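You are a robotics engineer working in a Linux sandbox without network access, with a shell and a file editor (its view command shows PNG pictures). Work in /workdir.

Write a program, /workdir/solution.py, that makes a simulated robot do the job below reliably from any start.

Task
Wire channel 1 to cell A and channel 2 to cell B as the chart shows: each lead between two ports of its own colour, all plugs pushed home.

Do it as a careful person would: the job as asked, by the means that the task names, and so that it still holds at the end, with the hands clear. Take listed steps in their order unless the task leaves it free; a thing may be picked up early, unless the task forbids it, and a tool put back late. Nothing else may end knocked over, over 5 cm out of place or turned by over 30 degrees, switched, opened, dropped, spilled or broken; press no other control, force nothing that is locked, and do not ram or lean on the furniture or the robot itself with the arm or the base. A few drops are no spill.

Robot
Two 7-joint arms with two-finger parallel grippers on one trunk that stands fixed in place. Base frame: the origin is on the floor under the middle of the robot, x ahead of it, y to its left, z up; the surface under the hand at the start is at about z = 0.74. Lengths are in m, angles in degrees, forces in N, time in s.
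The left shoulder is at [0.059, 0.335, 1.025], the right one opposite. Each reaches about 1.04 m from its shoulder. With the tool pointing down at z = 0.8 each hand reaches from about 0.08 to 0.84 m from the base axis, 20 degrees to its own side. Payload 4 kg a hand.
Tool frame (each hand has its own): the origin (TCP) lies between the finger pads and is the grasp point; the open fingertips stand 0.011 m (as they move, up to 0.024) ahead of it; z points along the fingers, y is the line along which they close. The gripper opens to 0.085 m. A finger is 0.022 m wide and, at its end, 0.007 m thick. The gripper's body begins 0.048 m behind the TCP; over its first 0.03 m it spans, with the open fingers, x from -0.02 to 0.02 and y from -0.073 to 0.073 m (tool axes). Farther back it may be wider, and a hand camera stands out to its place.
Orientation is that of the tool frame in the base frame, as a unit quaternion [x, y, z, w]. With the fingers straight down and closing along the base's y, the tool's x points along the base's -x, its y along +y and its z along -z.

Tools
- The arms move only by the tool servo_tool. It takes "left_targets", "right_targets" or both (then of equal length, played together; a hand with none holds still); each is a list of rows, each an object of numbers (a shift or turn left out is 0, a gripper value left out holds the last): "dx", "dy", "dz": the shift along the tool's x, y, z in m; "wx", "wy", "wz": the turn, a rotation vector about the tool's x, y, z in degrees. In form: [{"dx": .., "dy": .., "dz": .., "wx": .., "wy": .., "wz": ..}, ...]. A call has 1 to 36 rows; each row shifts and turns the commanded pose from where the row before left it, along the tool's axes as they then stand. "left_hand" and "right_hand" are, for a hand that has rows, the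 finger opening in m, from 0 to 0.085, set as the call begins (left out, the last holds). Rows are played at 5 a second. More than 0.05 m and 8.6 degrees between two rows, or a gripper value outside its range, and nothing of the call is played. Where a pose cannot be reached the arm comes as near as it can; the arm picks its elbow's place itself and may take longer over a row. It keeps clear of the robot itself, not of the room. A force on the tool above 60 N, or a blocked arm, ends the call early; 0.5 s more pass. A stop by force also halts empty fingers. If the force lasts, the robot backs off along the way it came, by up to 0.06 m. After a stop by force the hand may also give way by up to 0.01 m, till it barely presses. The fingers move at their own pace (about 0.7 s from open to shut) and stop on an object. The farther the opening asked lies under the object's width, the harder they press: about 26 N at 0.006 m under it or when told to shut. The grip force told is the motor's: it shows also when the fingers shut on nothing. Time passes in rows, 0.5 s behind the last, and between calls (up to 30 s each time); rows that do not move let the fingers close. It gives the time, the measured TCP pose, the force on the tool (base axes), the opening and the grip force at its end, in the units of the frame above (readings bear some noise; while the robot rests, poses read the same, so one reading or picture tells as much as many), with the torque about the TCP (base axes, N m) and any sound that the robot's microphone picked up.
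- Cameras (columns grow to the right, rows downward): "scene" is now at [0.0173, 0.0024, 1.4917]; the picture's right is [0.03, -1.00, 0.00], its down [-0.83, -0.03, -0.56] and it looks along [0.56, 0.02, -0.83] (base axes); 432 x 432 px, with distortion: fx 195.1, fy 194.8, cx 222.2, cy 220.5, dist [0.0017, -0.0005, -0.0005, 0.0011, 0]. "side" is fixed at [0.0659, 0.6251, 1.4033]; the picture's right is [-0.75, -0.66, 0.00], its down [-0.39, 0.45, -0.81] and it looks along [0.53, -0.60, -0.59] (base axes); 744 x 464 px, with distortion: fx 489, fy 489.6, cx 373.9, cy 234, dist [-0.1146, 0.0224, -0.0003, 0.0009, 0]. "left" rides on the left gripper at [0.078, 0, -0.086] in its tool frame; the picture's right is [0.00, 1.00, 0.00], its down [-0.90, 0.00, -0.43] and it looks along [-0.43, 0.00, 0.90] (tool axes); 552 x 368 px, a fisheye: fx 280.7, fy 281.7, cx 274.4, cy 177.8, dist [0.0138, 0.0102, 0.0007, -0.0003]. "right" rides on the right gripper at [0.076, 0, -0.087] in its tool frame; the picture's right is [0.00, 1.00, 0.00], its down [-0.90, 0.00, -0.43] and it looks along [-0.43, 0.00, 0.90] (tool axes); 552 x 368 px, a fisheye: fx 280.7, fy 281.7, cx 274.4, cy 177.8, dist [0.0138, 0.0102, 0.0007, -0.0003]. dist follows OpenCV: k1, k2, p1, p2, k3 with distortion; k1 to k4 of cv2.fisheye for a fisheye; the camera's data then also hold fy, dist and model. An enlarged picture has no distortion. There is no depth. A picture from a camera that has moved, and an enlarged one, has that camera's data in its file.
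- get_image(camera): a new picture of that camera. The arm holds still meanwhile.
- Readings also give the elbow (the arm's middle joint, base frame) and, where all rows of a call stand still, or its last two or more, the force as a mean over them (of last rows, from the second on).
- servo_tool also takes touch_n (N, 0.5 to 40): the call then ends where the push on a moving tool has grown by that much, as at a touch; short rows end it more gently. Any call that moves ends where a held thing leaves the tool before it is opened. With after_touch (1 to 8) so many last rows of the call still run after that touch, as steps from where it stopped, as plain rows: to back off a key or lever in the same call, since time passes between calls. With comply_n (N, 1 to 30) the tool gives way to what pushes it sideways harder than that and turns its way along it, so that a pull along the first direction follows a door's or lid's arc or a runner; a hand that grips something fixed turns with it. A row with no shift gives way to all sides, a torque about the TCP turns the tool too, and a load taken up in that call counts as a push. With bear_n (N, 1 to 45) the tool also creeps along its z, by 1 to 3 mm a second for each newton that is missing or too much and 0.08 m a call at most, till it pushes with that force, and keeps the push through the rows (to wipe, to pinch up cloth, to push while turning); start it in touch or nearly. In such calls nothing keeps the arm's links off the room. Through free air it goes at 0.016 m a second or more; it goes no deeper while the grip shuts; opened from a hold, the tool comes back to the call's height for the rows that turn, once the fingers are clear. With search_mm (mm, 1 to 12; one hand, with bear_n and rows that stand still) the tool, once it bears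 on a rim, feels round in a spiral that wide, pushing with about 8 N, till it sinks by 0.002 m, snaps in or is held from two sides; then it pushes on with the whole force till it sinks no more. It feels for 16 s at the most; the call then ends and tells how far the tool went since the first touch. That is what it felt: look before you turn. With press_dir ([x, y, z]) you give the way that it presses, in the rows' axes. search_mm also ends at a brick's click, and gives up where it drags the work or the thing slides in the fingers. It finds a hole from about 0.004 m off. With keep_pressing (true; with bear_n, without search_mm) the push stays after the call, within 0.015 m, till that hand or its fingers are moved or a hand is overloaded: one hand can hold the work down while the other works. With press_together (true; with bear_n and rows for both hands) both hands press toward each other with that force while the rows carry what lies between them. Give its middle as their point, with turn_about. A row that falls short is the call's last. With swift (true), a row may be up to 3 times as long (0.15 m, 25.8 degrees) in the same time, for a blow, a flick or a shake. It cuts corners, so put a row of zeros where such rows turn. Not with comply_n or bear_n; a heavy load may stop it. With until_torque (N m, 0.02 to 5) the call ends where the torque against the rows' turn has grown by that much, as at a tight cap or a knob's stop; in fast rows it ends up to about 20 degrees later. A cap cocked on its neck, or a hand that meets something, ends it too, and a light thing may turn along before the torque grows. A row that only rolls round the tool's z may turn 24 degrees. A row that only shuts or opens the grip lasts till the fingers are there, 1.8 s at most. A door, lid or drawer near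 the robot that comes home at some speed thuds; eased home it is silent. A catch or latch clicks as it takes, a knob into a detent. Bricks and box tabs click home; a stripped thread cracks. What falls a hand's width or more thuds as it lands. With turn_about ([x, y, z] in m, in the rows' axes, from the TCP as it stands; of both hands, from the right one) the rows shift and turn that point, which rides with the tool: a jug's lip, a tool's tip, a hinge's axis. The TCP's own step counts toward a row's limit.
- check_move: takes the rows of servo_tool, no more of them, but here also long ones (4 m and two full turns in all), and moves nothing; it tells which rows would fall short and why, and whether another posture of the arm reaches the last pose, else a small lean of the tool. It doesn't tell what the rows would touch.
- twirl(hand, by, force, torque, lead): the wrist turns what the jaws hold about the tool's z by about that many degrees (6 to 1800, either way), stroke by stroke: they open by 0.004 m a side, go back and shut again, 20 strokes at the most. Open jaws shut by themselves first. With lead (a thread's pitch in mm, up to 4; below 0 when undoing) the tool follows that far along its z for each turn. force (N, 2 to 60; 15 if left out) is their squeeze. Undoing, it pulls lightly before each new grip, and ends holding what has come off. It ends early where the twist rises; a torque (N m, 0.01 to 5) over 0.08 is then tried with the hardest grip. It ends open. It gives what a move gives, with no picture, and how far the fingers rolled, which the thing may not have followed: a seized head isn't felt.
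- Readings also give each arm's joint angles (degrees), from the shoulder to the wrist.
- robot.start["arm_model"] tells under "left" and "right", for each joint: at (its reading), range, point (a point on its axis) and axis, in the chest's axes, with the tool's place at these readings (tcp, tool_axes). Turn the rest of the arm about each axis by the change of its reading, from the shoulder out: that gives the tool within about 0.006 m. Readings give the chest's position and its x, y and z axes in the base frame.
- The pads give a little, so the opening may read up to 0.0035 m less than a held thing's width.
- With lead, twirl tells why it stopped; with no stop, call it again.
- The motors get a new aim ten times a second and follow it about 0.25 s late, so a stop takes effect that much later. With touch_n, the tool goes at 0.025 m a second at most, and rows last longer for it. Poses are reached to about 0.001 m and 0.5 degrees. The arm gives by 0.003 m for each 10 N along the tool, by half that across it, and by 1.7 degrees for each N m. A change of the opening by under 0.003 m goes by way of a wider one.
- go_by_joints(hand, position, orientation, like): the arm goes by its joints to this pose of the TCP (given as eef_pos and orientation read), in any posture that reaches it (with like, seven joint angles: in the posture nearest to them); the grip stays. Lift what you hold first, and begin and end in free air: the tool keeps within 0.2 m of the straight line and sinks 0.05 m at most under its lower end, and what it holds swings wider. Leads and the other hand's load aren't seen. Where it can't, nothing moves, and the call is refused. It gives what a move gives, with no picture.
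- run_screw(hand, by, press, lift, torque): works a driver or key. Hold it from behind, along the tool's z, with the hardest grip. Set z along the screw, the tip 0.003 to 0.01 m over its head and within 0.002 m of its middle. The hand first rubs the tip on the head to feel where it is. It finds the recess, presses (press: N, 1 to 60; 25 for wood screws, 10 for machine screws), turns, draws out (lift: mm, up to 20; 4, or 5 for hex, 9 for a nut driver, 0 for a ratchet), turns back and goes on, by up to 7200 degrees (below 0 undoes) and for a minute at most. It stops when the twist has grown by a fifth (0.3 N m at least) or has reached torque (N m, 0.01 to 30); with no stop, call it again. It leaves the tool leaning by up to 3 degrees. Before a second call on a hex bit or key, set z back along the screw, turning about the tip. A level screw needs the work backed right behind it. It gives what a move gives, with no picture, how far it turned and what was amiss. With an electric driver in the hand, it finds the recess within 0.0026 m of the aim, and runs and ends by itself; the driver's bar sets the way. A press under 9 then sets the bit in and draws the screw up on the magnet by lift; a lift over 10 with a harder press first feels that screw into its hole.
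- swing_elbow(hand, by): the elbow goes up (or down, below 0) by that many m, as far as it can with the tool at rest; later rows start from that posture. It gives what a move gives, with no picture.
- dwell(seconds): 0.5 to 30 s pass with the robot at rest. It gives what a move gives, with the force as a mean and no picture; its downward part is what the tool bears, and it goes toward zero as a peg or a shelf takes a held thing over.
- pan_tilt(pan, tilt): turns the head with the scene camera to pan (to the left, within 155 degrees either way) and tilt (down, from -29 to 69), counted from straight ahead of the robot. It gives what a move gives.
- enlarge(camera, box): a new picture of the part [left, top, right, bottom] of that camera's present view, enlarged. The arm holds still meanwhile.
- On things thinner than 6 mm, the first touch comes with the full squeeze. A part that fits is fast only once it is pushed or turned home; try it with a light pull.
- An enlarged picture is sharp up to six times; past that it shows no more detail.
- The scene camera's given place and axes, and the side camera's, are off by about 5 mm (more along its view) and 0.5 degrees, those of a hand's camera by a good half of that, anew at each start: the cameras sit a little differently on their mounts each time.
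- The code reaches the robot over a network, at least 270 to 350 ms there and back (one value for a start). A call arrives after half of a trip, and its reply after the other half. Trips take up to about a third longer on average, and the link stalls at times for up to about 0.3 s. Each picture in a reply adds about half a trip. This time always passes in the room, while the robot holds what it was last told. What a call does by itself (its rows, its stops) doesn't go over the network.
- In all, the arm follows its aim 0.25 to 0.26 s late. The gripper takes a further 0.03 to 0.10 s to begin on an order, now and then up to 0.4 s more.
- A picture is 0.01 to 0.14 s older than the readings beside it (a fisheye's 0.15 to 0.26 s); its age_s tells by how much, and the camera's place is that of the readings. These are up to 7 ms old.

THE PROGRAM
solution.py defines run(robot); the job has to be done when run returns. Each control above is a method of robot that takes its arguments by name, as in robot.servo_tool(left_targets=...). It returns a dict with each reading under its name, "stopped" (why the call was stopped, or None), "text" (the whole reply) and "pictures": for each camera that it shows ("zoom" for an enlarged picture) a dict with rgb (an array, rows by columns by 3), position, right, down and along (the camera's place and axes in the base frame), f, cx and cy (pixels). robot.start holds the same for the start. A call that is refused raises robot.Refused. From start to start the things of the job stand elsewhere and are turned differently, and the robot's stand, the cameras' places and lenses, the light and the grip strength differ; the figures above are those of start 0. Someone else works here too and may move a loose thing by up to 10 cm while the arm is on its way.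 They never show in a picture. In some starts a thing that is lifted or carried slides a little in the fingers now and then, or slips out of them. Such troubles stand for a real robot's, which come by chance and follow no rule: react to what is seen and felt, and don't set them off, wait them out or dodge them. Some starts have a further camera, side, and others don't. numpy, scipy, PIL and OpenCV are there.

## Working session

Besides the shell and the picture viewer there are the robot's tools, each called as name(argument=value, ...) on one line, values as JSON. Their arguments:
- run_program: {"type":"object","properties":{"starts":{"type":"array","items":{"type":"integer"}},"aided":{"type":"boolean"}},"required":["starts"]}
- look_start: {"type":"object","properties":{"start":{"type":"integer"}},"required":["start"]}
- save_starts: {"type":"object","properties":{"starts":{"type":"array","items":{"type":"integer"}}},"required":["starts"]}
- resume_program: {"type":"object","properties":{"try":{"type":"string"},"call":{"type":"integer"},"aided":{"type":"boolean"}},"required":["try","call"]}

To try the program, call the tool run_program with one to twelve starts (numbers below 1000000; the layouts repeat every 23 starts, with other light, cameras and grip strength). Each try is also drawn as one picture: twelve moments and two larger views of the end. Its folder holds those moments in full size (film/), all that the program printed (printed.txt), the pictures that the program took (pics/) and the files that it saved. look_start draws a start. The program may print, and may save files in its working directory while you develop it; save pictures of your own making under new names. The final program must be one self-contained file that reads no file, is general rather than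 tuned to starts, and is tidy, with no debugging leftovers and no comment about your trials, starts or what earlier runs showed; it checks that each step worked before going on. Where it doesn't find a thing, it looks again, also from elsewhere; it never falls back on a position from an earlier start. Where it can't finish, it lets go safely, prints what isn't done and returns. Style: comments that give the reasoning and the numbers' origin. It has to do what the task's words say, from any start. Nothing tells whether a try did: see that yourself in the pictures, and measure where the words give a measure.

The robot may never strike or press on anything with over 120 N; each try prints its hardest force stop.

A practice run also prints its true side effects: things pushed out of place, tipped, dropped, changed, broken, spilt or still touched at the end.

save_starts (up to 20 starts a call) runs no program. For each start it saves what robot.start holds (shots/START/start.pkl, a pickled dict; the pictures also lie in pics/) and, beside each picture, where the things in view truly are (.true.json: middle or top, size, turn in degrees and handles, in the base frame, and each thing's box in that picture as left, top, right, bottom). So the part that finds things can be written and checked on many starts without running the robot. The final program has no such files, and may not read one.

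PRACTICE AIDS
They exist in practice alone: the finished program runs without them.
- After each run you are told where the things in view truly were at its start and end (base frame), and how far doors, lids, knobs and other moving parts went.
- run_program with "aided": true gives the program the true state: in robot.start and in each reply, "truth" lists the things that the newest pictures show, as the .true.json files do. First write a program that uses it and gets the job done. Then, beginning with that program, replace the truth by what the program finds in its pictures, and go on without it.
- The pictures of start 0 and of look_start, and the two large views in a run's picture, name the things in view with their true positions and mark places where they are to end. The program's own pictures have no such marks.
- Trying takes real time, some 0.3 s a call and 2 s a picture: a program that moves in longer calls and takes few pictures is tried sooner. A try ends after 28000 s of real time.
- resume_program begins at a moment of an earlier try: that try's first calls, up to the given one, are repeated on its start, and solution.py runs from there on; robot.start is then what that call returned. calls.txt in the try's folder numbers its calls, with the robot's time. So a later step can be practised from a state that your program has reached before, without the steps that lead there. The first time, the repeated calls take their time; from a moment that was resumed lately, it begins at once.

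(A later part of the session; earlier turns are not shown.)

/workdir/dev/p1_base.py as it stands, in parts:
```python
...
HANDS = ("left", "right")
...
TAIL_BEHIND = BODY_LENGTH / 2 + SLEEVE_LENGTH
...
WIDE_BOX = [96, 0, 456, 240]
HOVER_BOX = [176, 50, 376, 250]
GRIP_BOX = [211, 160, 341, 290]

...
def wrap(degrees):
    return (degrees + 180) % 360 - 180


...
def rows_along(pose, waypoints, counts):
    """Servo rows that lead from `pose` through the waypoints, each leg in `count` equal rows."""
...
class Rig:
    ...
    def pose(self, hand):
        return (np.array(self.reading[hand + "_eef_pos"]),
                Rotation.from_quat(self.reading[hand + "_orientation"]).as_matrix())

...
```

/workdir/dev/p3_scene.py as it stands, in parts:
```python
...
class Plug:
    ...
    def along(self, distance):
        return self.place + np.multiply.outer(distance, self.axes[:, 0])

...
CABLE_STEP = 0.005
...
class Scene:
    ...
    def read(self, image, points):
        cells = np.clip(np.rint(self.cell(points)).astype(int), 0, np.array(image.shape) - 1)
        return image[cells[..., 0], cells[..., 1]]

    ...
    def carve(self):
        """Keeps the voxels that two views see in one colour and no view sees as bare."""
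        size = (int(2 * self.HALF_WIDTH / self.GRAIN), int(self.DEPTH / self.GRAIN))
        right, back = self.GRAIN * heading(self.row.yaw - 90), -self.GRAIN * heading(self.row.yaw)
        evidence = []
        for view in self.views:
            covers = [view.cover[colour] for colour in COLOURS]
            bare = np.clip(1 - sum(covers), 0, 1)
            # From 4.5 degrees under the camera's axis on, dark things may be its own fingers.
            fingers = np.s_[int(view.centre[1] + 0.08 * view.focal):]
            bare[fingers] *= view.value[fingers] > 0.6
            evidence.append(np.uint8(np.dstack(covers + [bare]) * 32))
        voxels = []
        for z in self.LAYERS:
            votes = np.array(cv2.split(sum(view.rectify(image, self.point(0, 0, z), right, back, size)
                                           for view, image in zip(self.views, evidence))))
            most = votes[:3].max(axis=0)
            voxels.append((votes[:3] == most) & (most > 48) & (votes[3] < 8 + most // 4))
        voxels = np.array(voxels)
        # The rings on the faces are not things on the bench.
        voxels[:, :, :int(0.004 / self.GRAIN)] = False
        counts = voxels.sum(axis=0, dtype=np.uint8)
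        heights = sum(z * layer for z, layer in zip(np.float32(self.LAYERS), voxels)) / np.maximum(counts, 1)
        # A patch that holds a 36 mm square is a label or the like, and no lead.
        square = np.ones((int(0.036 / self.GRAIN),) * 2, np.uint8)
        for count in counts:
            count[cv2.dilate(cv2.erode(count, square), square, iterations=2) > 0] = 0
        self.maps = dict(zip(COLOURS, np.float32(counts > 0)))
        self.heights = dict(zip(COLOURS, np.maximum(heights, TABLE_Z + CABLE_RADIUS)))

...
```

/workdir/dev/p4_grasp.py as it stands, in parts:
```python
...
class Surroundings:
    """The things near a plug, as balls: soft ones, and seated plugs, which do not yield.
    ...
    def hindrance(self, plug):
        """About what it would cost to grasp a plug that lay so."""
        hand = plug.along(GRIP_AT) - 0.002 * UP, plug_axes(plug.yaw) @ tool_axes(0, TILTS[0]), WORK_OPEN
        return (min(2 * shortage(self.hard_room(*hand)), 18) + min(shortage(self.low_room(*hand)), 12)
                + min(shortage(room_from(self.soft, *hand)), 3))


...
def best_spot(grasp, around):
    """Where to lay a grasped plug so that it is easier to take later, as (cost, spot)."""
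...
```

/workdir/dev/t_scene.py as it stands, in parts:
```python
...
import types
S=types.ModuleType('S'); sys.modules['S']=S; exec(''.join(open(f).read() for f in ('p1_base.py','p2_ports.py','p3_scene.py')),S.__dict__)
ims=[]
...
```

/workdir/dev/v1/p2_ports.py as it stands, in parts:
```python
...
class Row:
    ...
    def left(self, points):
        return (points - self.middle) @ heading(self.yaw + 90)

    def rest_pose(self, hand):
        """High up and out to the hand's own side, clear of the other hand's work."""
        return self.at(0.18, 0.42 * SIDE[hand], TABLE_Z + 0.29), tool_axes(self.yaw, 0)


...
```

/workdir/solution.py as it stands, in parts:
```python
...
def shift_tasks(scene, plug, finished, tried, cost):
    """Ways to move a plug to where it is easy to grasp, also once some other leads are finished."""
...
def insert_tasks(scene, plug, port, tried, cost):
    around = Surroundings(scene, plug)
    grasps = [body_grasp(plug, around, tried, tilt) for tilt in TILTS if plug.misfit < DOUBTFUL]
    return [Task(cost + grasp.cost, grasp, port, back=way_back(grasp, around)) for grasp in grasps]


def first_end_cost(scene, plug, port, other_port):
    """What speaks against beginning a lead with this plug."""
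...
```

```bash
cd /workdir/dev; cat p4_grasp.py
```

```text
# -------------------------------------------------------------------------------------- grasps

# The hand's outline, by distance behind the fingertips: half its width along the tool's x, and
# how far it stands out beyond the finger opening along y.
HULL_DEPTHS = (0.0, 0.010, 0.020, 0.036, 0.040, 0.070, 0.098, 0.102, 0.20)
HULL_X = (0.011, 0.011, 0.011, 0.011, 0.020, 0.020, 0.020, 0.040, 0.045)
HULL_Y = (0.007, 0.007, 0.013, 0.018, 0.022, 0.042, 0.055, 0.055, 0.055)
# Leant by 18 degrees the hand clears the boxes' top edge by 1 cm with the plug pushed home. The
# other tilts serve near the robot, where the elbow is at its limit, and under seated plugs.
TILTS = (18, 10, 28)
# The fingers' middle along the plug: 3 mm behind the body's middle keeps them 7 mm off the face.
GRIP_AT = -0.003
WORK_OPEN = 0.026


def hand_outline(opening):
    """Points on the edges of the hand and its camera, from the fingertips, in the tool's axes."""
    depths = np.arange(0, 0.2, 0.008)
    half_x, half_y = np.interp(depths, HULL_DEPTHS, HULL_X), np.interp(depths, HULL_DEPTHS, HULL_Y) + opening / 2
    edges = [np.column_stack([x * half_x, y * half_y, -depths]) for x in (-1, 1) for y in (-1, 1)]
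    camera = CAMERA_IN_TOOL - FINGER_AHEAD * UP + 0.025 * np.array(list(itertools.product((-1, 1), repeat=3)))
    return np.concatenate(edges + [camera])


HAND_OUTLINE = hand_outline(WORK_OPEN)


def room_from_boxes(row, tips, axes):
    """Clearance between the hand and the boxes; the cells' caps stand 12 mm behind the faces."""
    points = tips + HAND_OUTLINE @ axes.T
    before = row.before(points)
    return np.minimum(np.maximum(before, points[:, 2] - BOX_TOP_Z),
                      np.maximum(before + 0.012, points[:, 2] - CELL_TOP_Z)).min()


def room_from(balls, tips, axes, opening, whole=False):
    """Clearance between balls (rows of x, y, z, radius) and a hand that has come along its z.

    Unless `whole`, only the fingertips' way counts: the fingers' slanted backs brush cables aside.
    """
    x, y, z = ((balls[:, :3] - tips) @ axes).T
    half_x, beyond = (np.interp(-z * whole, HULL_DEPTHS, sizes) for sizes in (HULL_X, HULL_Y))
    # The descent is by touch, so under the fingertips 2 mm less room will do.
    gaps = np.max([np.abs(x) - half_x, np.abs(y) - opening / 2 - beyond, z + 0.002], axis=0) - balls[:, 3]
    return gaps.min(initial=1.0)


def balls_of(plug):
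    along = np.arange(-TAIL_BEHIND, TIP_AHEAD, 0.004)
    radii = np.where(np.abs(along) < BODY_LENGTH / 2 - 0.002, PLUG_WIDTH / 2, np.where(along > 0, 0.002, 0.0035))
    return np.column_stack([plug.along(along), radii])


def cable_balls(points, radius=CABLE_RADIUS):
    return np.column_stack([points, np.full(len(points), radius)])


def shortage(room):
    """One unit of cost for each millimetre under the 3 that the survey may be off, three under 0."""
    return (max(0.003 - room, 0) + 2 * max(-room, 0)) / 0.001


class Surroundings:
    """The things near a plug, as balls: soft ones, and seated plugs, which do not yield.

    The leads in `finished` are taken as they will lie once they are plugged in.
    """

    def __init__(self, scene, plug, finished=()):
        def near(parts):
            balls = np.concatenate([np.zeros((0, 4))] + parts)
            return balls[np.linalg.norm(balls[:, :3] - plug.place, axis=1) < 0.17]

        others = [other for other in scene.plugs if other is not plug and not any(other in lead.plugs for lead in finished)]
        # The first 10 cm of the plug's own cable pass between the fingers.
        cables = [plug.cable[20:HALF_CABLE], scene.strays] + [other.cable[:HALF_CABLE] for other in others]
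        self.row = scene.row
        self.soft = near([cable_balls(points) for points in cables] + [lead.arch for lead in finished]
                         + [balls_of(other) for other in others if not other.port])
        # A plug that is yet to be seated gets 6 mm more room, as loose ones may shift meanwhile.
        self.hard = near([balls_of(other) for other in others if other.port]
                         + [balls_of(plug_at(port)) + [0, 0, 0, 0.006] for lead in finished for port in lead.ports])

    def hard_room(self, tips, axes, opening):
        return min(room_from(self.hard, tips, axes, opening, whole=True), room_from_boxes(self.row, tips, axes) - 0.002)

    def low_room(self, tips, axes, opening):
        """Cables more than 18 mm above the fingertips can be pushed aside and do not count here."""
        return room_from(self.soft[self.soft[:, 2] < tips[2] + 0.018], tips, axes, opening)

    def hindrance(self, plug):
        """About what it would cost to grasp a plug that lay so."""
        hand = plug.along(GRIP_AT) - 0.002 * UP, plug_axes(plug.yaw) @ tool_axes(0, TILTS[0]), WORK_OPEN
        return (min(2 * shortage(self.hard_room(*hand)), 18) + min(shortage(self.low_room(*hand)), 12)
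                + min(shortage(room_from(self.soft, *hand)), 3))


@dataclass
class Grasp:
    """A way to take hold of `plug`. The fingertips come down on `path[0]` and then follow the path.

    A grasp on the cable has a `stalk`, the length of cable between the fingers and the plug.
    """
    plug: Plug
    axes: np.ndarray
    opening: float
    path: list
    cost: float
    stalk: float = 0.0

    def pose(self, tips, raised=0.0):
        return tips - (FINGER_AHEAD + raised) * self.axes[:, 2], self.axes


# A cable that got between the fingers would be dragged along. So where one hangs in the way, the
# fingers come down this far to the side and push it off as they move in.
ASIDES = (0.0, -0.012, 0.012, -0.02, 0.02, -0.028, 0.028, -0.037, 0.037)


def best_way_in(grasps, around, tried):
    """Of some grasps, the one with the cheapest way in. `tried` lists where the fingers have been."""
    best = None
    for cost, grasp, aside in sorted(((grasp.cost + (2 + abs(aside) / 0.02) * (aside != 0), grasp, aside)
                                      for grasp in grasps for aside in ASIDES), key=lambda way: way[0]):
        if best and cost >= best.cost:
            break
        path, hand = grasp.path, (grasp.axes, grasp.opening)
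        if aside:
            # Going sideways, the fingertips pass 2.5 mm over the plug.
            over = path[0] + (PLUG_WIDTH + 0.0015) * UP
            path = [over + aside * grasp.axes[:, 1], over, path[0]]
            cost += shortage(around.low_room(path[-1], *hand))
        cost += shortage(room_from(around.soft, path[0], *hand))
        cost += sum(3 * (np.linalg.norm(path[0] - place) < 0.007) + 2 * (np.linalg.norm(path[-1] - place) < 0.018)
                    for place in tried)
        if not best or cost < best.cost:
            cost += 2 * max(shortage(around.hard_room(tips, *hand)) for tips in path)
        if not best or cost < best.cost:
            best = replace(grasp, path=path, cost=cost)
    return best


def tips_round(middle, thickness, axes):
    """The fingertips' lowest corner goes to 1 mm above a thing's underside, and above the bench."""
    corner = FINGER_WIDTH / 2 * abs(axes[2, 0])
    return np.append(middle[:2], max(middle[2] - thickness / 2, TABLE_Z) + 0.001 + corner)


def body_grasp(plug, around, tried, tilt, turn=0):
    """The best grasp on the body at a tilt. With a `turn` of 180 the hand faces the plug's tail."""
    axes = plug_axes(plug.yaw, plug.pitch) @ tool_axes(turn, tilt)
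    # Raised by 3 mm, the fingers stay above cables that lie beside the plug.
    grasps = [Grasp(plug, axes, opening, [tips_round(plug.along(along), PLUG_WIDTH, axes) + raised * UP],
                    abs(along - GRIP_AT) / 0.006 + raised / 0.002 + (WORK_OPEN - opening) / 0.006 + abs(tilt - TILTS[0]) / 16)
              for along in (GRIP_AT, 0.0, -0.008, -0.013) for raised in (0.0, 0.003) for opening in (WORK_OPEN, 0.020, 0.017)]
    return best_way_in(grasps, around, tried)


def cable_grasp(plug, around, tried, tilt):
    """The best grasp on the cable behind a plug. Once it is pulled, the plug trails straight ahead."""
    grasps = []
    for index in range(1, 17):
        point, stalk = plug.cable[index], index * CABLE_STEP
        level = plug_axes(yaw_of(plug.cable[index - 1] - plug.cable[index + 1]))
        trailing = Plug(plug.colour, point + (TAIL_BEHIND + stalk) * level[:, 0] + 0.003 * UP, level)
        axes = level @ tool_axes(0, tilt)
        # A cable's height is seen to about 3 mm, so the fingers reach that much lower.
        grasps += [Grasp(trailing, axes, opening, [tips_round(point, 0.012, axes) - 0.001 * UP],
                         2 + stalk / 0.015 + (0.018 - opening) / 0.004, stalk) for opening in (0.018, 0.011)]
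    return best_way_in(grasps, around, tried)


def best_spot(grasp, around):
    """Where to lay a grasped plug so that it is easier to take later, as (cost, spot)."""
    plug, row = grasp.plug, around.row
    now = wrap(plug.yaw - row.yaw)
    spots = []
    for before, aside, yaw in itertools.product(np.arange(0.075, 0.23, 0.015), np.arange(-0.07, 0.071, 0.01), (-25, 0, 25)):
        turn = np.clip(yaw - now, -90, 90)
        spot = Plug(plug.colour, row.at(before, row.left(plug.place) + aside, LYING_Z), plug_axes(plug.yaw + turn))
        way = (spot.place - plug.place) * [1, 1, 0]
        # A shorter move would change nothing, and a long stalk cannot push.
        if np.linalg.norm(way) > 0.02 and grasp.stalk * (way @ plug.axes[:, 0]) < 0.0005:
            spots.append((np.linalg.norm(way) / 0.025 + abs(turn) / 90 + abs(now + turn) / 25, spot))
    best = (np.inf, None)
    for cost, spot in sorted(spots, key=lambda option: option[0]):
        if cost >= best[0]:
            break
        turned = spot.axes @ plug.axes.T
        tips, hand = spot.place + turned @ (grasp.path[-1] - plug.place), (turned @ grasp.axes, PLUG_WIDTH)
        cost += around.hindrance(spot) + shortage(around.hard_room(tips, *hand))
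        cost += sum(min(shortage(room_from(around.soft, place, *hand)), 1.5) for place in (tips, (tips + grasp.path[-1]) / 2))
        best = min(best, (cost, spot), key=lambda option: option[0])
    return best


def way_back(grasp, around):
    """How far a plug has to be drawn back, before it is lifted, from under what is above its pin."""
    plug, back = grasp.plug, 0.0
    place = plug.place + grasp.path[0] - grasp.path[-1]
    for balls, most in ((around.soft, 0.03), (around.hard, 0.06)):
        x, y, z = ((balls[:, :3] - place) @ plug_axes(plug.yaw)).T
        above = (np.abs(y) < 0.012) & (z > 0.002) & (x > -0.01)
        back = max(back, min(TIP_AHEAD + 0.007 - x[above].min(initial=1.0), most))
    return back
```

```bash
cd /workdir/dev; cat p5_hand.py
```

```text
# ------------------------------------------------------------------------------------ handling

class Setback(Exception):
    """One try at a plug did not work; the bench has to be surveyed again."""


@dataclass
class Task:
    """Take a plug, then push it into `port` or lay it on `spot`. A seated plug is only pushed."""
    cost: float
    grasp: Grasp
    port: Port = None
    spot: Plug = None
    back: float = 0.0


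# From this far up the fingertips are above the seated plugs and their cables.
HOVER = 0.07
CARRY_Z = PORT_Z + 0.035
# Gaps between pin and face: one at which the ring does not show behind the plug, one to aim from.
LOOK_GAP, AIM_GAP = 0.022, 0.005
# A port holds its plug with about 8 N, so a move ends at less if it snags a cable.
SNAG_FORCE, PUSH_FORCE = 5, 20


def tool_pose(held, plug):
    """The tool pose that brings a held plug (given in the tool frame) to the pose of `plug`."""
    axes = plug.axes @ held.axes.T
    return plug.place - axes @ held.place, axes


def in_tool(plug, pose):
    place, axes = pose
    return Plug(plug.colour, axes.T @ (plug.place - place), axes.T @ plug.axes)


def squared(held):
    """The closed fingers centre a plug between them and turn it flat to their pads."""
    pin, across = unit(held.axes[:, 0] * [1, 0, 1]), np.sign(held.axes[1, 1]) * np.array([0, 1, 0])
    return Plug(held.colour, held.place * [1, 0, 1], np.column_stack([pin, across, np.cross(pin, across)]))


class Hand:
    """One hand at work, and the pose in its tool frame of the plug that it holds."""

    def __init__(self, rig, name, row):
        self.rig, self.name, self.row = rig, name, row
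        self.held = None
        self.pitch_bias = 0.0
        self.way_out = []
        self.snagged = False

    def pose(self):
        return self.rig.pose(self.name)

    def move(self, *waypoints, **options):
        return self.rig.move({self.name: list(waypoints)}, **options)

    def move_gently(self, *waypoints, force=SNAG_FORCE):
        done = self.move(*waypoints, step=0.01, touch_n=force)
        # A sideways pull on the stopped hand comes from a taut cable.
        self.snagged |= not done and np.linalg.norm(self.rig.force(self.name)[:2]) > 2
        print("  stop", self.rig.force(self.name), self.rig.reading["stopped"][:90]) if not done else None
        return done

    def hold(self, plug):
        self.held = squared(in_tool(plug, self.pose()))

    def plug(self):
        place, axes = self.pose()
        return Plug(self.held.colour, place + axes @ self.held.place, axes @ self.held.axes)

    def pose_for(self, place, axes):
        return tool_pose(self.held, Plug(self.held.colour, place, axes))

    def pose_before(self, port, gap):
        return tool_pose(self.held, plug_at(port, PIN_LENGTH + gap))

    def check_grip(self, trouble, least=0.009, most=0.0138):
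        """The pads give a little, so the 12 mm body may read up to 3 mm less."""
        if not least < self.rig.opening(self.name) < most:
            self.held = None
            raise Setback(trouble)

    def can_reach(self, task):
        grasp = task.grasp
        held = in_tool(grasp.plug, grasp.pose(grasp.path[-1]))
        goals = [task.spot] if task.spot else [plug_at(task.port, gap) for gap in (PIN_LENGTH + LOOK_GAP, -0.005)]
        waypoints = [grasp.pose(grasp.path[0], HOVER), grasp.pose(grasp.path[0]), grasp.pose(grasp.path[-1])]
        waypoints += [tool_pose(held, goal) for goal in goals]
        rows = rows_along(self.pose(), waypoints, [2] * len(waypoints))
        try:
            return "fall short" not in self.rig.robot.check_move(**{self.name + "_targets": rows})["text"]
        except self.rig.robot.Refused:
            return False

    def perform(self, task):
        """Gives whether a plug was heard to snap home."""
        self.snagged = False
        self.take(task.grasp)
        if task.spot:
            self.shift(task.grasp.plug, task.spot)
            return False
        if task.grasp.plug.port:
            return self.push(task.port)
        self.check_held()
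        self.carry(task)
        return self.insert(task.port)

    def take(self, grasp):
        rig, entry = self.rig, grasp.path[0]
        other = HANDS[self.name == "left"]
        place, axes = grasp.pose(entry, HOVER)
        # Both hands first move level, so that the one that leaves is gone before this one sinks.
        above = place + max(TABLE_Z + 0.2 - place[2], 0.03) * UP
        rig.move({self.name: [(above, axes), (place, axes)], other: [self.row.rest_pose(other)] * 2}, grip=grasp.opening)
        self.move(grasp.pose(entry, 0.052), step=0.01)
        rig.settle(self.name, grasp.pose(entry, 0.052), 0.001)
        self.move(grasp.pose(entry), step=0.005, touch_n=4)
        if self.pose()[0][2] - grasp.pose(entry)[0][2] > 0.005:
            raise Setback("the fingers met something on the way down")
        self.way_out = [grasp.pose(tips) for tips in grasp.path[-2::-1]]
        if self.way_out:
            self.move(*[grasp.pose(tips) for tips in grasp.path[1:]], step=0.005, touch_n=SNAG_FORCE)
            if np.linalg.norm(self.pose()[0] - grasp.pose(grasp.path[-1])[0]) > 0.005:
                raise Setback("the fingers met something on the way in")
        rig.grip(self.name, 0.0)
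        print("  grip", ((self.pose()[0] - grasp.pose(grasp.path[-1])[0]) * 1000).round(1), rig.opening(self.name))
        if grasp.stalk:
            # The cable is 3.6 mm thick, its sleeve up to 7 mm.
            self.check_grip("the fingers did not close on the cable", 0.001, 0.009)
        else:
            self.check_grip("the fingers did not close on the plug alone")
        self.hold(Plug(grasp.plug.colour, grasp.plug.place, plug_axes(grasp.plug.yaw, grasp.plug.pitch)))

    def check_held(self):
        """The plug still lies at its height, so one picture tells how far along it the fingers are."""
        guess, view = self.plug(), self.rig.look(self.name, GRIP_BOX)
        seen = fit_plug([view], guess, [0.004 * guess.axes[:, 0], 0.002 * guess.axes[:, 1]])
        outline = Outline(view, seen)
        body = outline.inside(seen, [BODY])
        print("  ref", (guess.axes.T @ (seen.place - guess.place) * 1000).round(1), round(seen.misfit, 2), "own", round(body @ outline.own / body.sum(), 2), "others", round(body @ outline.others / body.sum(), 2))
        if body @ outline.own < 0.25 * body.sum():
            self.held = None
            raise Setback("the fingers hold something else than the plug")
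        self.hold(seen)
        self.pitch_bias = self.sight(view).pitch - self.plug().pitch

    def sight(self, view):
        """The held plug as a view shows it. Its distance from the camera cannot be seen and is kept."""
        guess = self.plug()
        across = np.cross(unit(guess.place - view.origin), guess.axes[:, 1])
        return fit_plug([view], guess, [0.005 * across, 0.002 * guess.axes[:, 1]], (0, 8, 0))

    def shift(self, plug, spot):
        self.way_out = []
        start = self.plug()
        if plug.port:
            self.move_gently(tool_pose(self.held, plug_at(plug.port, PIN_LENGTH + 0.01)), force=PUSH_FORCE)
        # Raised by its own thickness, the plug passes over what else lies on the bench.
        elif not self.move_gently(self.pose_for(start.place + PLUG_WIDTH * UP, start.axes)):
            raise Setback("the lead is caught")
        self.move_gently(self.pose_for(spot.place + PLUG_WIDTH * UP, spot.axes))
        self.move(self.pose_for(spot.place + 0.001 * UP, spot.axes), step=0.004, touch_n=3)
        self.held = None

    def carry(self, task):
        """Leaves by the way the fingers came in, and brings the plug before its port."""
        plug, port, path = self.plug(), task.port, task.grasp.path
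        places = [plug.place + tips - path[-1] for tips in path[-2::-1]]
        low = (places or [plug.place + 0.003 * UP])[-1] - task.back * heading(plug.yaw)
        # While it turns, the pin keeps 2 cm from the faces.
        high = low + max(CARRY_Z - low[2], 0.02) * UP - max(TIP_AHEAD + 0.02 - self.row.before(low), 0) * port.inward
        place, axes = self.pose_before(port, LOOK_GAP)
        self.way_out = []
        done = self.move_gently(*[self.pose_for(spot, plug.axes) for spot in places + [low, high]],
                                (place + (CARRY_Z - PORT_Z) * UP, axes), (place, axes))
        self.check_grip("the plug slipped out on the way")
        if not done:
            raise Setback("the lead is caught")

    def push(self, port, **search):
        """Pushes the held plug toward its port. Gives whether it was heard to snap home."""
        inward = self.pose()[1].T @ port.inward
        self.rig.servo({self.name: [self.rig.STILL] * (2 if search else 6)},
                       bear_n=PUSH_FORCE, press_dir=inward.tolist(), **search)
        reading = self.rig.reading
        print("  in", ((self.plug().along(TIP_AHEAD) - port.place) * 1000).round(1), reading.get(f"the {self.name} tool went since the first touch"), reading.get("heard"), self.rig.force(self.name), reading["t"])
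        plug, snapped = self.plug(), "snap" in str(reading.get("heard"))
        # The pin's tip is known to about 3 mm, so at this depth it is in its hole.
        if snapped or plug.gap(port) < PIN_LENGTH - 0.008:
            self.held = None
        return snapped

    def insert(self, port):
        for search in (4, 7):
            # The plug may have slid in the fingers. Its pitch is seen to about 5 degrees only.
            guess, seen = self.plug(), self.sight(self.rig.look(self.name, GRIP_BOX))
            pitch = seen.pitch - self.pitch_bias
            print("  held", (guess.axes.T @ (seen.place - guess.place) * 1000).round(1), "pitch", round(pitch, 1), round(self.pitch_bias, 1), round(seen.misfit, 2))
            self.hold(Plug(seen.colour, seen.place, plug_axes(seen.yaw, pitch if abs(pitch - guess.pitch) > 6 else guess.pitch)))
            place, axes = self.pose_before(port, -PIN_LENGTH)
            if room_from_boxes(self.row, place + FINGER_AHEAD * axes[:, 2], axes) < -0.001:
                raise Setback("held like this the plug cannot be pushed home")
            aim, held = self.pose_before(port, AIM_GAP), self.held
            self.move(aim, step=0.01)
            self.rig.settle(self.name, aim, 0.0007)
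            if self.push(port, search_mm=search):
                return True
            place, axes = self.pose()
            gap = Plug(held.colour, place + axes @ held.place, axes @ held.axes).gap(port)
            if not self.held:
                return self.push_again(port, gap)
            self.check_grip("the plug slipped out at the port")
            # The pin is on the face, which tells how far it really is from the camera.
            plug = self.plug()
            ray = plug.place - place - axes @ CAMERA_IN_TOOL
            self.hold(Plug(plug.colour, plug.place + ray * np.clip(gap - PIN_LENGTH, -0.008, 0.008) / (ray @ port.inward), plug.axes))
            self.move(self.pose_before(port, LOOK_GAP), step=0.01, rest=2)
        raise Setback("the pin did not find its hole")

    def push_again(self, port, gap):
        """A plug that went in askew jams. Let go, it lines up with the hole and can be gripped anew."""
        plug = plug_at(port, max(gap, 0))
        self.rig.grip(self.name, 0.02)
        axes = plug.axes @ tool_axes(0, TILTS[0])
        tips = tips_round(plug.along(GRIP_AT - 0.003), PLUG_WIDTH, axes)
        self.move((tips - FINGER_AHEAD * axes[:, 2], axes), step=0.005, touch_n=8)
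        self.rig.grip(self.name, 0.0)
        self.check_grip("the plug fell out of its port")
        self.hold(plug)
        return self.push(port)

    def put_down(self):
        """Lowers the plug to the bench, back from the ports so that it is not under a seated one."""
        plug = self.plug()
        high = plug.place - max(0.08 - self.row.before(plug.place), 0) * heading(self.row.yaw)
        self.move(self.pose_for(high, plug_axes(plug.yaw)), step=0.005, touch_n=10)
        place, axes = self.pose()
        self.move((place + (LYING_Z + 0.002 - self.plug().place[2]) * UP, axes), step=0.005, touch_n=3)

    def let_go(self):
        """Frees the hand and takes it up out of the cables."""
        if self.held:
            self.put_down()
        self.held = None
        self.rig.grip(self.name, self.rig.opening(self.name) + 0.009)
        if self.way_out:
            self.move_gently(*self.way_out)
        self.way_out = []
        for force in (SNAG_FORCE, SNAG_FORCE, 2 * SNAG_FORCE, 4 * SNAG_FORCE):
            place, axes = self.pose()
            clear = place + max(TABLE_Z + 0.13 - place[2], 0.02) * axes[:, 2] / min(axes[2, 2], -0.7)
            if self.move_gently((clear, axes), force=force):
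                break
            # A cable has caught in the fingers' links: sinking toward its pull slackens it.
            pull = unit(self.rig.force(self.name) * [1, 1, 0] + 1e-6)
            self.move((place + 0.02 * UP + 0.02 * pull, axes), step=0.01, touch_n=SNAG_FORCE)
        place, axes = self.pose()
        self.move((place + max(TABLE_Z + 0.2 - place[2], 0.01) * UP, axes), step=0.025, rest=0)
```

```bash
cd /workdir/dev; cat p6_plan.py; cat rec.py
```

```text
# ------------------------------------------------------------------------------------ planning

def mate_of(port, ports):
    """The port that the chart joins to this one."""
    return next(other for other in ports if other is not port and (other.hand, other.colour) == (port.hand, port.colour))


class Lead:
    """A lead that is not yet finished: its two plugs and the ports where they belong."""

    def __init__(self, plugs, ports):
        self.plugs, self.ports = plugs, ports
        self.loose = [(plug, port) for plug, port in zip(plugs, ports) if not plug.port]
        self.points = np.concatenate([part for plug in plugs for part in (balls_of(plug)[:, :3], plug.cable[:HALF_CABLE])])
        # Finished, it is an arch of the cable's length that sags to the bench within 14 cm.
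        t = np.linspace(0, 1, 70)[:, None]
        start, end = (plug_at(port).along(-TAIL_BEHIND) for port in ports)
        for reach in np.arange(0.05, 0.25, 0.005):
            out = 3 * t * (1 - t) * reach
            arch = start + (end - start) * t ** 2 * (3 - 2 * t) - out * ports[0].inward
            arch -= np.interp(out, (0, 0.045, 0.10, 0.14), (0, 0.009, 0.029, 0.042)) * UP
            if np.linalg.norm(np.diff(arch, axis=0), axis=1).sum() > CABLE_LENGTH:
                break
        # Its place is foreseen to about 8 mm.
        self.arch = cable_balls(arch, 0.008)

    def lies_on(self, other):
        """From 0 to 1. Leads may be woven; what counts most is who is on top close to its plugs."""
        apart = self.points[:, None] - other.points
        crossings = self.points[np.nonzero((np.linalg.norm(apart[..., :2], axis=2) < 0.0045) & (apart[..., 2] > 0.001))[0]]
        nearest = min(np.linalg.norm(crossings - plug.place, axis=1).min(initial=1.0) for plug in self.plugs)
        return min(len(crossings) / 3, 1) * np.interp(nearest, (0.08, 0.18), (1, 0.4))

    def harm_to(self, plug, scene):
        """How much harder another plug is to grasp once this lead is finished."""
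        return Surroundings(scene, plug, [self]).hindrance(plug) - Surroundings(scene, plug).hindrance(plug)


def open_leads(scene, ports):
    leads, left = [], lambda thing: scene.row.left(thing.place)
    for colour in COLOURS:
        plugs = [plug for plug in scene.coloured(colour) if plug.partner]
        free = [port for port in ports if port.colour == colour and all(plug.port is not port for plug in scene.plugs)]
        leads += [Lead((plug, plug.partner), (plug.port, mate_of(plug.port, ports))) for plug in plugs
                  if plug.port and not plug.partner.port and mate_of(plug.port, ports) in free]
        # Loose leads keep their order from left to right, and so do the two plugs of each.
        loose = [(plug, plug.partner) for plug in plugs
                 if not plug.port and not plug.partner.port and left(plug) > left(plug.partner)]
        pairs = [pair for pair in zip(free, free[1:]) if pair[0].hand == pair[1].hand]
        count = min(len(loose), len(pairs))
        matches = [list(zip(*match)) for match in itertools.product(itertools.permutations(loose, count),
                                                                    itertools.combinations(pairs, count))]
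        leads += [Lead(*lead) for lead in min(matches, key=lambda match: sum(
            (sum(map(left, ends)) - sum(map(left, pair))) ** 2 for ends, pair in match))]
    return leads


def best_order(scene, leads):
    """A lead that is lifted drags along what lies on it, and a finished one covers the bench.

    So upper leads go first, then those that cover few loose plugs; a begun lead is finished first.
    """
    def harm(first, later):
        # Covered plugs count little, as they can be moved away beforehand.
        covering = sum(np.clip(first.harm_to(plug, scene), 0, 12) / 3 for plug, _ in later.loose)
        spans = [sorted(scene.row.left(np.array([plug.place, port.place]))) for plug, port in first.loose]
        sweeping = sum(low < scene.row.left(plug.place) < high for low, high in spans for plug, _ in later.loose) / 2
        return 16 * later.lies_on(first) + 8 * (len(later.loose) < len(first.loose)) + covering + sweeping

    harms = {pair: harm(*pair) for pair in itertools.permutations(leads, 2)}
    return min(itertools.permutations(leads), key=lambda order: sum(harms[pair] for pair in itertools.combinations(order, 2)))


def shift_tasks(scene, plug, finished, tried, cost):
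    """Ways to move a plug to where it is easy to grasp, also once some other leads are finished."""
    around, later = Surroundings(scene, plug), Surroundings(scene, plug, finished)
    later.soft = np.concatenate([later.soft, around.soft])
    grasps = [cable_grasp(plug, around, tried, tilt) for tilt in (0, 8) if not plug.port]
    if plug.misfit < DOUBTFUL:
        grasps += [body_grasp(plug, around, tried, tilt) for tilt in TILTS]
        if abs(wrap(plug.yaw - scene.row.yaw)) > 60:
            grasps.append(body_grasp(plug, around, tried, 0, turn=180))
    spots = [(grasp, *best_spot(grasp, later)) for grasp in grasps]
    return [Task(cost + grasp.cost + spot_cost, grasp, spot=spot) for grasp, spot_cost, spot in spots if spot]


def insert_tasks(scene, plug, port, tried, cost):
    around = Surroundings(scene, plug)
    grasps = [body_grasp(plug, around, tried, tilt) for tilt in TILTS if plug.misfit < DOUBTFUL]
    return [Task(cost + grasp.cost, grasp, port, back=way_back(grasp, around)) for grasp in grasps]


def first_end_cost(scene, plug, port, other_port):
    """What speaks against beginning a lead with this plug."""
    left, partner = scene.row.left, plug.partner
    # Carried past its partner, the plug makes a loop in the cable; far from it, it drags it along.
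    looping = (left(port.place) - left(partner.place)) * np.sign(left(port.place) - left(other_port.place)) < 0.02
    stretch = np.linalg.norm(plug_at(port).along(-TAIL_BEHIND) - partner.along(-TAIL_BEHIND)) - 0.7 * CABLE_LENGTH
    covering = scene.row.before(partner.place) < 0.07 and abs(left(port.place) - left(partner.place)) < 0.035
    return 4 * looping + max(stretch, 0) / 0.012 + 8 * covering + np.linalg.norm(port.place - plug.place) / 0.15


def lead_tasks(scene, lead, others, tried):
    """What could be done next for one lead."""
    tasks = []
    for plug, port in lead.loose:
        cost = 0 if plug.partner.port else first_end_cost(scene, plug, port, lead.ports[port is lead.ports[0]])
        tasks += insert_tasks(scene, plug, port, tried, cost)
    direct = min([task.cost for task in tasks] + [30])
    for plug, _ in lead.loose:
        tasks += shift_tasks(scene, plug, [], tried, 8)
    # Plugs that this lead would bury are moved out of its way first.
    for other in others:
        for plug, _ in other.loose:
            if (harm := lead.harm_to(plug, scene)) > 6:
                tasks += shift_tasks(scene, plug, [each for each in [lead, *others] if each is not other], tried, direct - harm)
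    return tasks


def miswired(scene, ports):
    """Seated plugs whose lead does not go, or cannot go, to the port that the chart asks for."""
    holder = {plug.port: plug for plug in scene.plugs}
    return [plug for plug in scene.plugs if plug.port and plug.partner
            and (holder.get(mate_of(plug.port, ports), plug.partner) is not plug.partner
                 or plug.partner.port not in (None, mate_of(plug.port, ports)))]


def ranked_tasks(scene, ports, tried, unsure):
    """Everything that could be done next, the best first."""
    for plug in sorted(miswired(scene, ports), key=lambda plug: abs(scene.row.left(plug.place))):
        yield from sorted(shift_tasks(scene, plug, [], tried, 0), key=lambda task: task.cost)
    order, tasks = best_order(scene, open_leads(scene, ports)), []
    for rank, lead in enumerate(order):
        # A lead that is very hard to get at gives way to the next one.
        tasks += [replace(task, cost=task.cost + 25 * rank)
                  for task in lead_tasks(scene, lead, [other for other in order if other is not lead], tried)]
        tasks.sort(key=lambda task: task.cost)
        while tasks and tasks[0].cost < 25 * (rank + 1):
            yield tasks.pop(0)
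    yield from tasks
    for plug in scene.plugs:
        if plug.port in unsure:
            yield from sorted(insert_tasks(scene, plug, plug.port, [], 0), key=lambda task: task.cost)


def choose(hands, row, tasks):
    """The first task that a hand can reach, with that hand. A port's own hand has measured it."""
    for task in itertools.islice(tasks, 60):
        on_left = row.left((task.port or task.grasp.plug).place) > 0
        for hand in hands if on_left else hands[::-1]:
            if hand.can_reach(task):
                return hand, task
        print("  unreachable", round(task.grasp.plug.yaw), round(task.cost))
    return None, None


# ------------------------------------------------------------------------------------- the job

# Twelve plugs take twelve rounds; the rest is for clearing the way and for second tries.
MOST_ROUNDS = 50
# The survey sees a seated plug's gap to about 2.5 mm.
HOME_GAP = 0.0032
SECOND_LOOKS = ((0.05, 0.05), (-0.03, -0.06), (0.07, -0.04), (-0.02, 0.08))


def faults(scene, ports):
    gaps = {plug.port: plug.gap(plug.port) for plug in scene.plugs if plug.port}
    return ([f"the {port.name} is empty" for port in ports if port not in gaps]
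            + [f"the plug in the {port.name} is not home" for port, gap in gaps.items() if gap > HOME_GAP]
            + [f"the lead in the {plug.port.name} goes elsewhere" for plug in miswired(scene, ports)])


def wire(rig, hands, row, ports):
    """Works until a survey shows the wiring complete; gives what is still amiss."""
    tried, unsure, pushes, idle = [], set(), [], 0
    for count in itertools.count():
        scene = survey(rig, row, ports, SECOND_LOOKS[count % len(SECOND_LOOKS)])
        seated = {plug.port: plug for plug in scene.plugs if plug.port}
        unsure |= {port for port, plug in seated.items() if plug.gap(port) > HOME_GAP and pushes.count(port) < 3}
        unsure &= set(seated)
        hand, task = choose(hands, row, ranked_tasks(scene, ports, tried, unsure))
        idle = 0 if task else idle + 1
        if count == MOST_ROUNDS or idle > len(SECOND_LOOKS) or not (task or faults(scene, ports)):
            print("gaps", [round(float(plug.gap(port)) * 1000, 1) for port, plug in seated.items()])
            return faults(scene, ports)
        if not task:
            continue
        grasp = task.grasp; plug = grasp.plug
        print("T", task.port.name.replace(" port of", "").replace("channel ", "ch") if task.port else plug.colour + " shift", "PUSH" * bool(plug.port), hand.name, "from %.0f %.0f z%.0f yaw %.0f p%.0f" % (row.before(plug.place) * 1000, row.left(plug.place) * 1000, (plug.place[2] - TABLE_Z) * 1000, plug.yaw, plug.pitch),
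              "to %.0f %.0f yaw %.0f" % (row.before(task.spot.place) * 1000, row.left(task.spot.place) * 1000, task.spot.yaw) if task.spot else "", "cost %.0f/%.0f" % (task.cost, grasp.cost),
              "tilt", round(np.degrees(np.arccos(min(1, -grasp.axes[2, 2])))), "open", round(grasp.opening * 1000), "entry", (plug.axes.T @ (grasp.path[0] - plug.place) * 1000).round()[:2], "back", round(task.back * 1000), "stalk", round(grasp.stalk * 1000))
        tried.append(task.grasp.path[0])
        try:
            snapped = hand.perform(task)
            if task.grasp.plug.port:
                pushes.append(task.port)
                unsure.discard(task.port)
            elif task.port and not snapped:
                unsure.add(task.port)
            if snapped:
                tried.pop()
        except Setback as setback:
            print("  !", setback)
        hand.let_go()
        # A snagged cable may have drawn a plug out by less than the survey sees.
        if hand.snagged:
            unsure |= {port for port in seated if abs(row.left(port.place) - row.left(hand.pose()[0])) < 0.22}


def run(robot):
    rig = Rig(robot)
    hands = []
    try:
        row, ports = find_ports(rig)
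        hands = [Hand(rig, name, row) for name in HANDS]
        amiss = wire(rig, hands, row, ports)
    except (GiveUp, robot.Refused) as trouble:
        amiss = [f"the wiring was broken off: {trouble}"]
        for hand in hands:
            if hand.pose()[0][2] < TABLE_Z + 0.15:
                hand.let_go()
    print("Not done: " + "; ".join(amiss) if amiss else "All twelve plugs are home.")


_plain_run = run
_BGR = {'red': (40, 40, 220), 'green': (60, 160, 30), 'yellow': (30, 190, 230)}


def _draw(sc, k=1.25):
    im = np.full(sc.maps['red'].shape + (3,), 235, np.uint8)
    H = np.zeros(im.shape[:2])
    for c in sc.maps:
        m = (sc.maps[c] > 0) & (sc.heights[c] >= H); H[m] = sc.heights[c][m]
        im[m] = np.clip(np.array(_BGR[c]) * (1 - np.clip((sc.heights[c][m, None] - 0.745) / 0.09, 0, 0.6)), 0, 255)
    im = cv2.resize(im, None, fx=k, fy=k, interpolation=cv2.INTER_NEAREST)
    px = lambda p: ((sc.cell(p)[..., ::-1] + 0.5) * k).astype(np.int32)
    for p in sc.plugs:
        q = p.place + np.array([[.015, .006, 0], [.033, 0, 0], [.015, -.006, 0], [-.015, -.006, 0], [-.015, .006, 0]]) @ p.axes.T
        cv2.polylines(im, [px(q)], True, (255, 0, 0) if p.port is None else (255, 0, 255), 1)
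        if p.cable is not None:
            for u in px(p.cable[:HALF_CABLE:2]): cv2.circle(im, tuple(map(int, u)), 1, (0, 0, 0), -1)
    return im[:330, 80:-80]


def run(robot):
    import pickle, time, builtins
    log, scenes, notes = [], [], []

    class Rec:
        start = robot.start
        Refused = robot.Refused

        def __getattr__(self, name):
            def call(**kw):
                t0 = (time.process_time(), time.time())
                out = getattr(robot, name)(**kw)
                small = dict(out)
                if "pictures" in small:
                    small["pictures"] = {c: {k: (cv2.imencode(".png", np.asarray(v))[1] if k == "rgb" else v) for k, v in p.items()} for c, p in out["pictures"].items()}
                log.append((name, kw, small, t0))
                return out
            return call

    init = Scene.__init__

    def recorded(self, *args):
        init(self, *args)
        cv2.imwrite("scene%02d.png" % len(scenes), _draw(self))
        globals()["print"]("S%d call %d plugs %d sure %d seated %d paired %d" % (len(scenes), len(log), len(self.plugs), sum(p.misfit < DOUBTFUL for p in self.plugs), sum(p.port is not None for p in self.plugs), sum(p.partner is not None for p in self.plugs)))
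        open('notes.txt', 'w').write('\n'.join(notes) + '\n')
        scenes.append((len(log), len(self.views), [p.name for p in args[2]]))
    Scene.__init__ = recorded
    globals()["print"] = lambda *a: notes.append(" ".join(map(str, a)))
    try:
        _plain_run(Rec())
    finally:
        Scene.__init__ = init
        pickle.dump(({k: v for k, v in robot.start.items() if k != "pictures"}, log), open("log.pkl", "wb"))
        pickle.dump(scenes, open("scenes.pkl", "wb"))
        open("notes.txt", "w").write("\n".join(notes) + "\n")
        builtins.print(notes[-1][:150], sum(n.startswith("T") for n in notes), "tasks", sum("!" in n for n in notes), "setbacks")
```

```bash
cd /workdir/dev; mkdir -p v2; cp p[0-9]_*.py v2/
python3 - <<'E'
import re
def sub(f, a, b):
    s=open(f).read(); assert s.count(a)==1, (f,a,s.count(a)); open(f,'w').write(s.replace(a,b))
# 1 votes
sub('p3_scene.py', "            evidence.append(np.uint8(np.dstack(covers + [bare]) * 32))", "            # With 20 votes a view, the sum over twelve views still fits in a byte.\n            evidence.append(np.uint8(np.dstack(covers + [bare]) * 20 + 0.2))")
sub('p3_scene.py', "(most > 48) & (votes[3] < 8 + most // 4)", "(most > 30) & (votes[3] < 5 + most // 4)")
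# 2 spot on own side
sub('p4_grasp.py', '''def best_spot(grasp, around):
    """Where to lay a grasped plug so that it is easier to take later, as (cost, spot)."""
    plug, row = grasp.plug, around.row
    now = wrap(plug.yaw - row.yaw)
''', '''def best_spot(grasp, around, partner):
    """Where to lay a grasped plug so that it is easier to take later, as (cost, spot)."""
    plug, row = grasp.plug, around.row
    now = wrap(plug.yaw - row.yaw)
    side = np.sign(row.left(plug.place) - row.left(partner.place)) if partner and not partner.port else 0
''')
sub('p4_grasp.py', '''            spots.append((np.linalg.norm(way) / 0.025 + abs(turn) / 90 + abs(now + turn) / 25, spot))
''', '''            # A loose partner follows along; brought too near it or past it, the lead would twist.
            crowding = max(0.03 - side * (row.left(spot.place) - row.left(partner.place)), 0) / 0.004 if side else 0
            spots.append((np.linalg.norm(way) / 0.022 + abs(turn) / 90 + abs(now + turn) / 25 + crowding, spot))
''')
sub('p6_plan.py', "best_spot(grasp, later))", "best_spot(grasp, later, plug.partner))")
# 3 end choice
sub('p4_grasp.py', '''    The leads in `finished` are taken as they will lie once they are plugged in.
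    """

    def __init__(self, scene, plug, finished=()):''', '''    The leads in `finished` are taken as they will lie once they are plugged in, and the plug
    `gone` as taken away.
    """

    def __init__(self, scene, plug, finished=(), gone=None):''')
sub('p4_grasp.py', "others = [other for other in scene.plugs if other is not plug and not any(other in lead.plugs for lead in finished)]",
 "absent = [plug, gone] + [end for lead in finished for end in lead.plugs]\n        others = [other for other in scene.plugs if other not in absent]")
sub('p6_plan.py', "return 4 * looping", "return 7 * looping")
sub('p6_plan.py', '''    tasks = []
    for plug, port in lead.loose:
        cost = 0 if plug.partner.port else first_end_cost(scene, plug, port, lead.ports[port is lead.ports[0]])
        tasks += insert_tasks(scene, plug, port, tried, cost)
    direct = min([task.cost for task in tasks] + [30])
    for plug, _ in lead.loose:
        tasks += shift_tasks(scene, plug, [], tried, 8)
''', '''    # Both ends have to be taken, so beginning with the easier one saves nothing.
    left_over = {plug: Surroundings(scene, plug.partner, gone=plug).hindrance(plug.partner) for plug, _ in lead.loose}
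    left_over = {plug: cost - min(left_over.values()) for plug, cost in left_over.items()}
    tasks = []
    for plug, port in lead.loose:
        cost = 0 if plug.partner.port else first_end_cost(scene, plug, port, lead.ports[port is lead.ports[0]])
        tasks += insert_tasks(scene, plug, port, tried, cost + left_over[plug])
    direct = min([task.cost for task in tasks] + [30])
    for plug, _ in lead.loose:
        tasks += shift_tasks(scene, plug, [], tried, 8 + left_over[plug])
''')
# 4 reach
sub('p5_hand.py', '''        self.rig, self.name, self.row = rig, name, row
''', '''        self.rig, self.name, self.row = rig, name, row
        self.other = HANDS[name == "left"]
''')
sub('p5_hand.py', '''        rows = rows_along(self.pose(), waypoints, [2] * len(waypoints))
        try:
            return "fall short" not in self.rig.robot.check_move(**{self.name + "_targets": rows})["text"]
''', '''        paths = {self.name: waypoints, self.other: [self.row.rest_pose(self.other)] * len(waypoints)}
        rows = {hand + "_targets": rows_along(self.rig.pose(hand), path, [2] * len(path)) for hand, path in paths.items()}
        try:
            return "fall short" not in self.rig.robot.check_move(**rows)["text"]
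''')
sub('p5_hand.py', '''        rig, entry = self.rig, grasp.path[0]
        other = HANDS[self.name == "left"]
''', '''        rig, entry, other = self.rig, grasp.path[0], self.other
''')
# 5 cable height
sub('p4_grasp.py', '''        point, stalk = plug.cable[index], index * CABLE_STEP
''', '''        stalk = index * CABLE_STEP
        # Where it is hidden a cable may seem high, but it cannot rise steeply from its plug.
        point = np.minimum(plug.cable[index], [np.inf, np.inf, plug.along(-TAIL_BEHIND)[2] + 0.2 * stalk])
''')
sub('p1_base.py', "HOVER_BOX = [176, 50, 376, 250]\n", "")
E
grep -n HOVER_BOX *.py; ./build.sh rec.py; cat t11.py; cat load.py; cat t14.py; cat sm.py; ls ../runs
```

```text
old_p5.py:48:        seen = fit_plug([rig.look(self.name, HOVER_BOX)], plug, (0.004, 0.004, 0.001, 5, 2, 6))
t10.py:19:        if box==S.HOVER_BOX:
t10.py:23:        if box!=S.HOVER_BOX or i<200: print(i,'hover' if box==S.HOVER_BOX else '  held',c,r.log[i][1]['camera'],(A.T@(p.place-true)*1000).round(1),'pitch',round(p.pitch,1),t['tilt']-90,round(p.misfit,2),'tip z',round(1000*(p.along(.033)-true-.033*A[:,0])[2],1))
t8.py:14:        print(i,'hover' if box==S.HOVER_BOX else '  held',c,r.log[i][1]['camera'],(axes.T@(t['centre']-place)*1000-[4.5,0,0]).round(1),round(S.wrap(t['yaw']+90-S.yaw_of(axes[:,0])),1),t.get('tilt'),round(np.degrees(np.arcsin(axes[2,0])),1))
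1604 ../solution.py
from load import *
import itertools
for a in sys.argv[1:]:
    d,ks=a.split(':'); d='../runs/'+d; ctx=context(d)
    for k in map(int,ks.split(',')):
        args=scene_args(d,k,ctx); sc=S.Scene(*args); t1=time.time(); row=sc.row
        O=S.best_order(sc,S.open_leads(sc,ctx[3])); M=list(itertools.islice(S.ranked_tasks(sc,ctx[3],[],set()),int(os.environ.get('N',2)))); print(a,k,'%.1fs'%(time.time()-t1),len(sc.plugs),' '.join(l.ports[0].hand[0]+l.ports[0].colour[0].upper() for l in O))
        for t in M:
            g=t.grasp;p=g.plug
            print('   ',t.port.name[:22] if t.port else p.colour+' shift','%.0f/%.0f from %.0f %.0f yaw %.0f'%(t.cost,g.cost,row.before(p.place)*1e3,row.left(p.place)*1e3,p.yaw),'to %.0f %.0f yaw %.0f'%(row.before(t.spot.place)*1e3,row.left(t.spot.place)*1e3,t.spot.yaw) if t.spot else '',g.opening,(p.axes.T@(g.path[0]-p.place)*1000).round()[:2],'stalk',round(g.stalk*1e3))
from replay import *
import types
from mont import mont
np.set_printoptions(linewidth=200,suppress=True)
S=types.ModuleType('S'); sys.modules['S']=S; exec(compile(''.join(open(f).read() for f in sorted(glob.glob('p[0-9]_*.py'))),'S','exec'),S.__dict__)
import os
def context(d):
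    """row, ports, rig (mounts, whites) of a recorded run, using the present code"""
    f=d+'/ctx.pkl'; r=Replay(d); rig=S.Rig(r)
    if not os.path.exists(f):
        row,ports=S.find_ports(rig); pickle.dump(((row.middle,row.yaw),[tuple(vars(p).values()) for p in ports],rig.mount,rig.white),open(f,'wb'))
    row,ports,rig.mount,rig.white=pickle.load(open(f,'rb'))
    return r,rig,S.Row(*row),[S.Port(*p) for p in ports]
def view_at(r,rig,i):
    h=r.log[i][1]['camera']; return S.View(r.out(i)['pictures']['zoom'],rig.white[h],rig.mount[h])
def scene_args(d,k,ctx=None):
    r,rig,row,ports=ctx or context(d)
    i,n,names=pickle.load(open(d+'/scenes.pkl','rb'))[k]
    idx=[j for j in range(i) if r.log[j][0]=='enlarge'][-n:]
    return row,[view_at(r,rig,j) for j in idx],ports
from load import *
from scipy.spatial.transform import Rotation as R
for d in sys.argv[1:]:
    r=Replay(d); out=[]
    for h in ('left','right'):
        ref=None
        for i,(n,kw,o,_) in enumerate(r.log):
            if n!='servo_tool' or h+'_targets' not in kw: continue
            p=np.array(o[h+'_eef_pos']); A=R.from_quat(o[h+'_orientation']).as_matrix(); tips=p+0.024*A[:,2]
            T=[t for t in (o.get('truth') or []) if 'plug' in t['name'] and np.linalg.norm(np.array(t['centre'])-tips)<0.02]
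            if not T or not 0.009<o[h+'_gripper_width']<0.014 or 'search_mm' in kw: ref=None; continue
            t=min(T,key=lambda t:np.linalg.norm(np.array(t['centre'])-tips))
            cur=np.append(A.T@(np.array(t['centre'])-tips)*1000,(90-t.get('tilt',90))+np.degrees(np.arccos(-A[2,2])))
            if ref is not None and (np.abs(cur-ref)[:3].max()>1.6 or abs(cur-ref)[3]>2.5): out.append((i,h[0],(cur-ref).round(0).tolist()))
            ref=cur
    print(d[-8:],out)
import sys,re
for d in sys.argv[1:]:
    print('==',d); cur=''
    for l in open('/workdir/runs/%s/notes.txt'%d):
        l=l.rstrip()
        if l.startswith('S'):
            w=l.split()
            if cur: print(cur)
            cur=w[0]+('' if w[4]==w[6]==w[10]=='12' else '(%s/%s/%s)'%(w[4],w[6],w[10]))+':'+w[8]
        elif l.startswith('T'): cur+=re.sub(r' +',' ',l[1:]).replace(' back 0','').replace(' stalk 0','').replace(' z6 ',' ').replace(' p0 ',' ').replace(' p-0 ',' ').replace(' tilt 18','').replace(' open 26','').replace(' entry [-3. 0.]','').replace(' entry [-3. -0.]','').replace('from ','').replace('cost ','c')
        elif l.startswith('  in'): cur+=' +' if 'snap' in l else ' [no snap %s]'%l.split('[')[1].split()[0]
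        elif l.startswith('  stop'): cur+=' STOP'+l[6:l.index(']')+1]
        elif l.startswith(('  !','  unreach')): cur+=l[1:]
        elif not l.startswith(' '): cur+=' | '+l
    print(cur)
003_start0
004_start0
005_start0
006_start0
006_start10
006_start15
006_start17
006_start20
006_start7
007_start0
007_start17
007_start18
007_start20
007_start7
007_start8
008_start0
008_start7
009_start0
010_start0
010_start12
010_start17
010_start18
010_start20
010_start3
010_start7
010_start8
011_start0
011_start1
011_start12
011_start17
011_start18
011_start2
011_start20
011_start4
011_start7
011_start8
```

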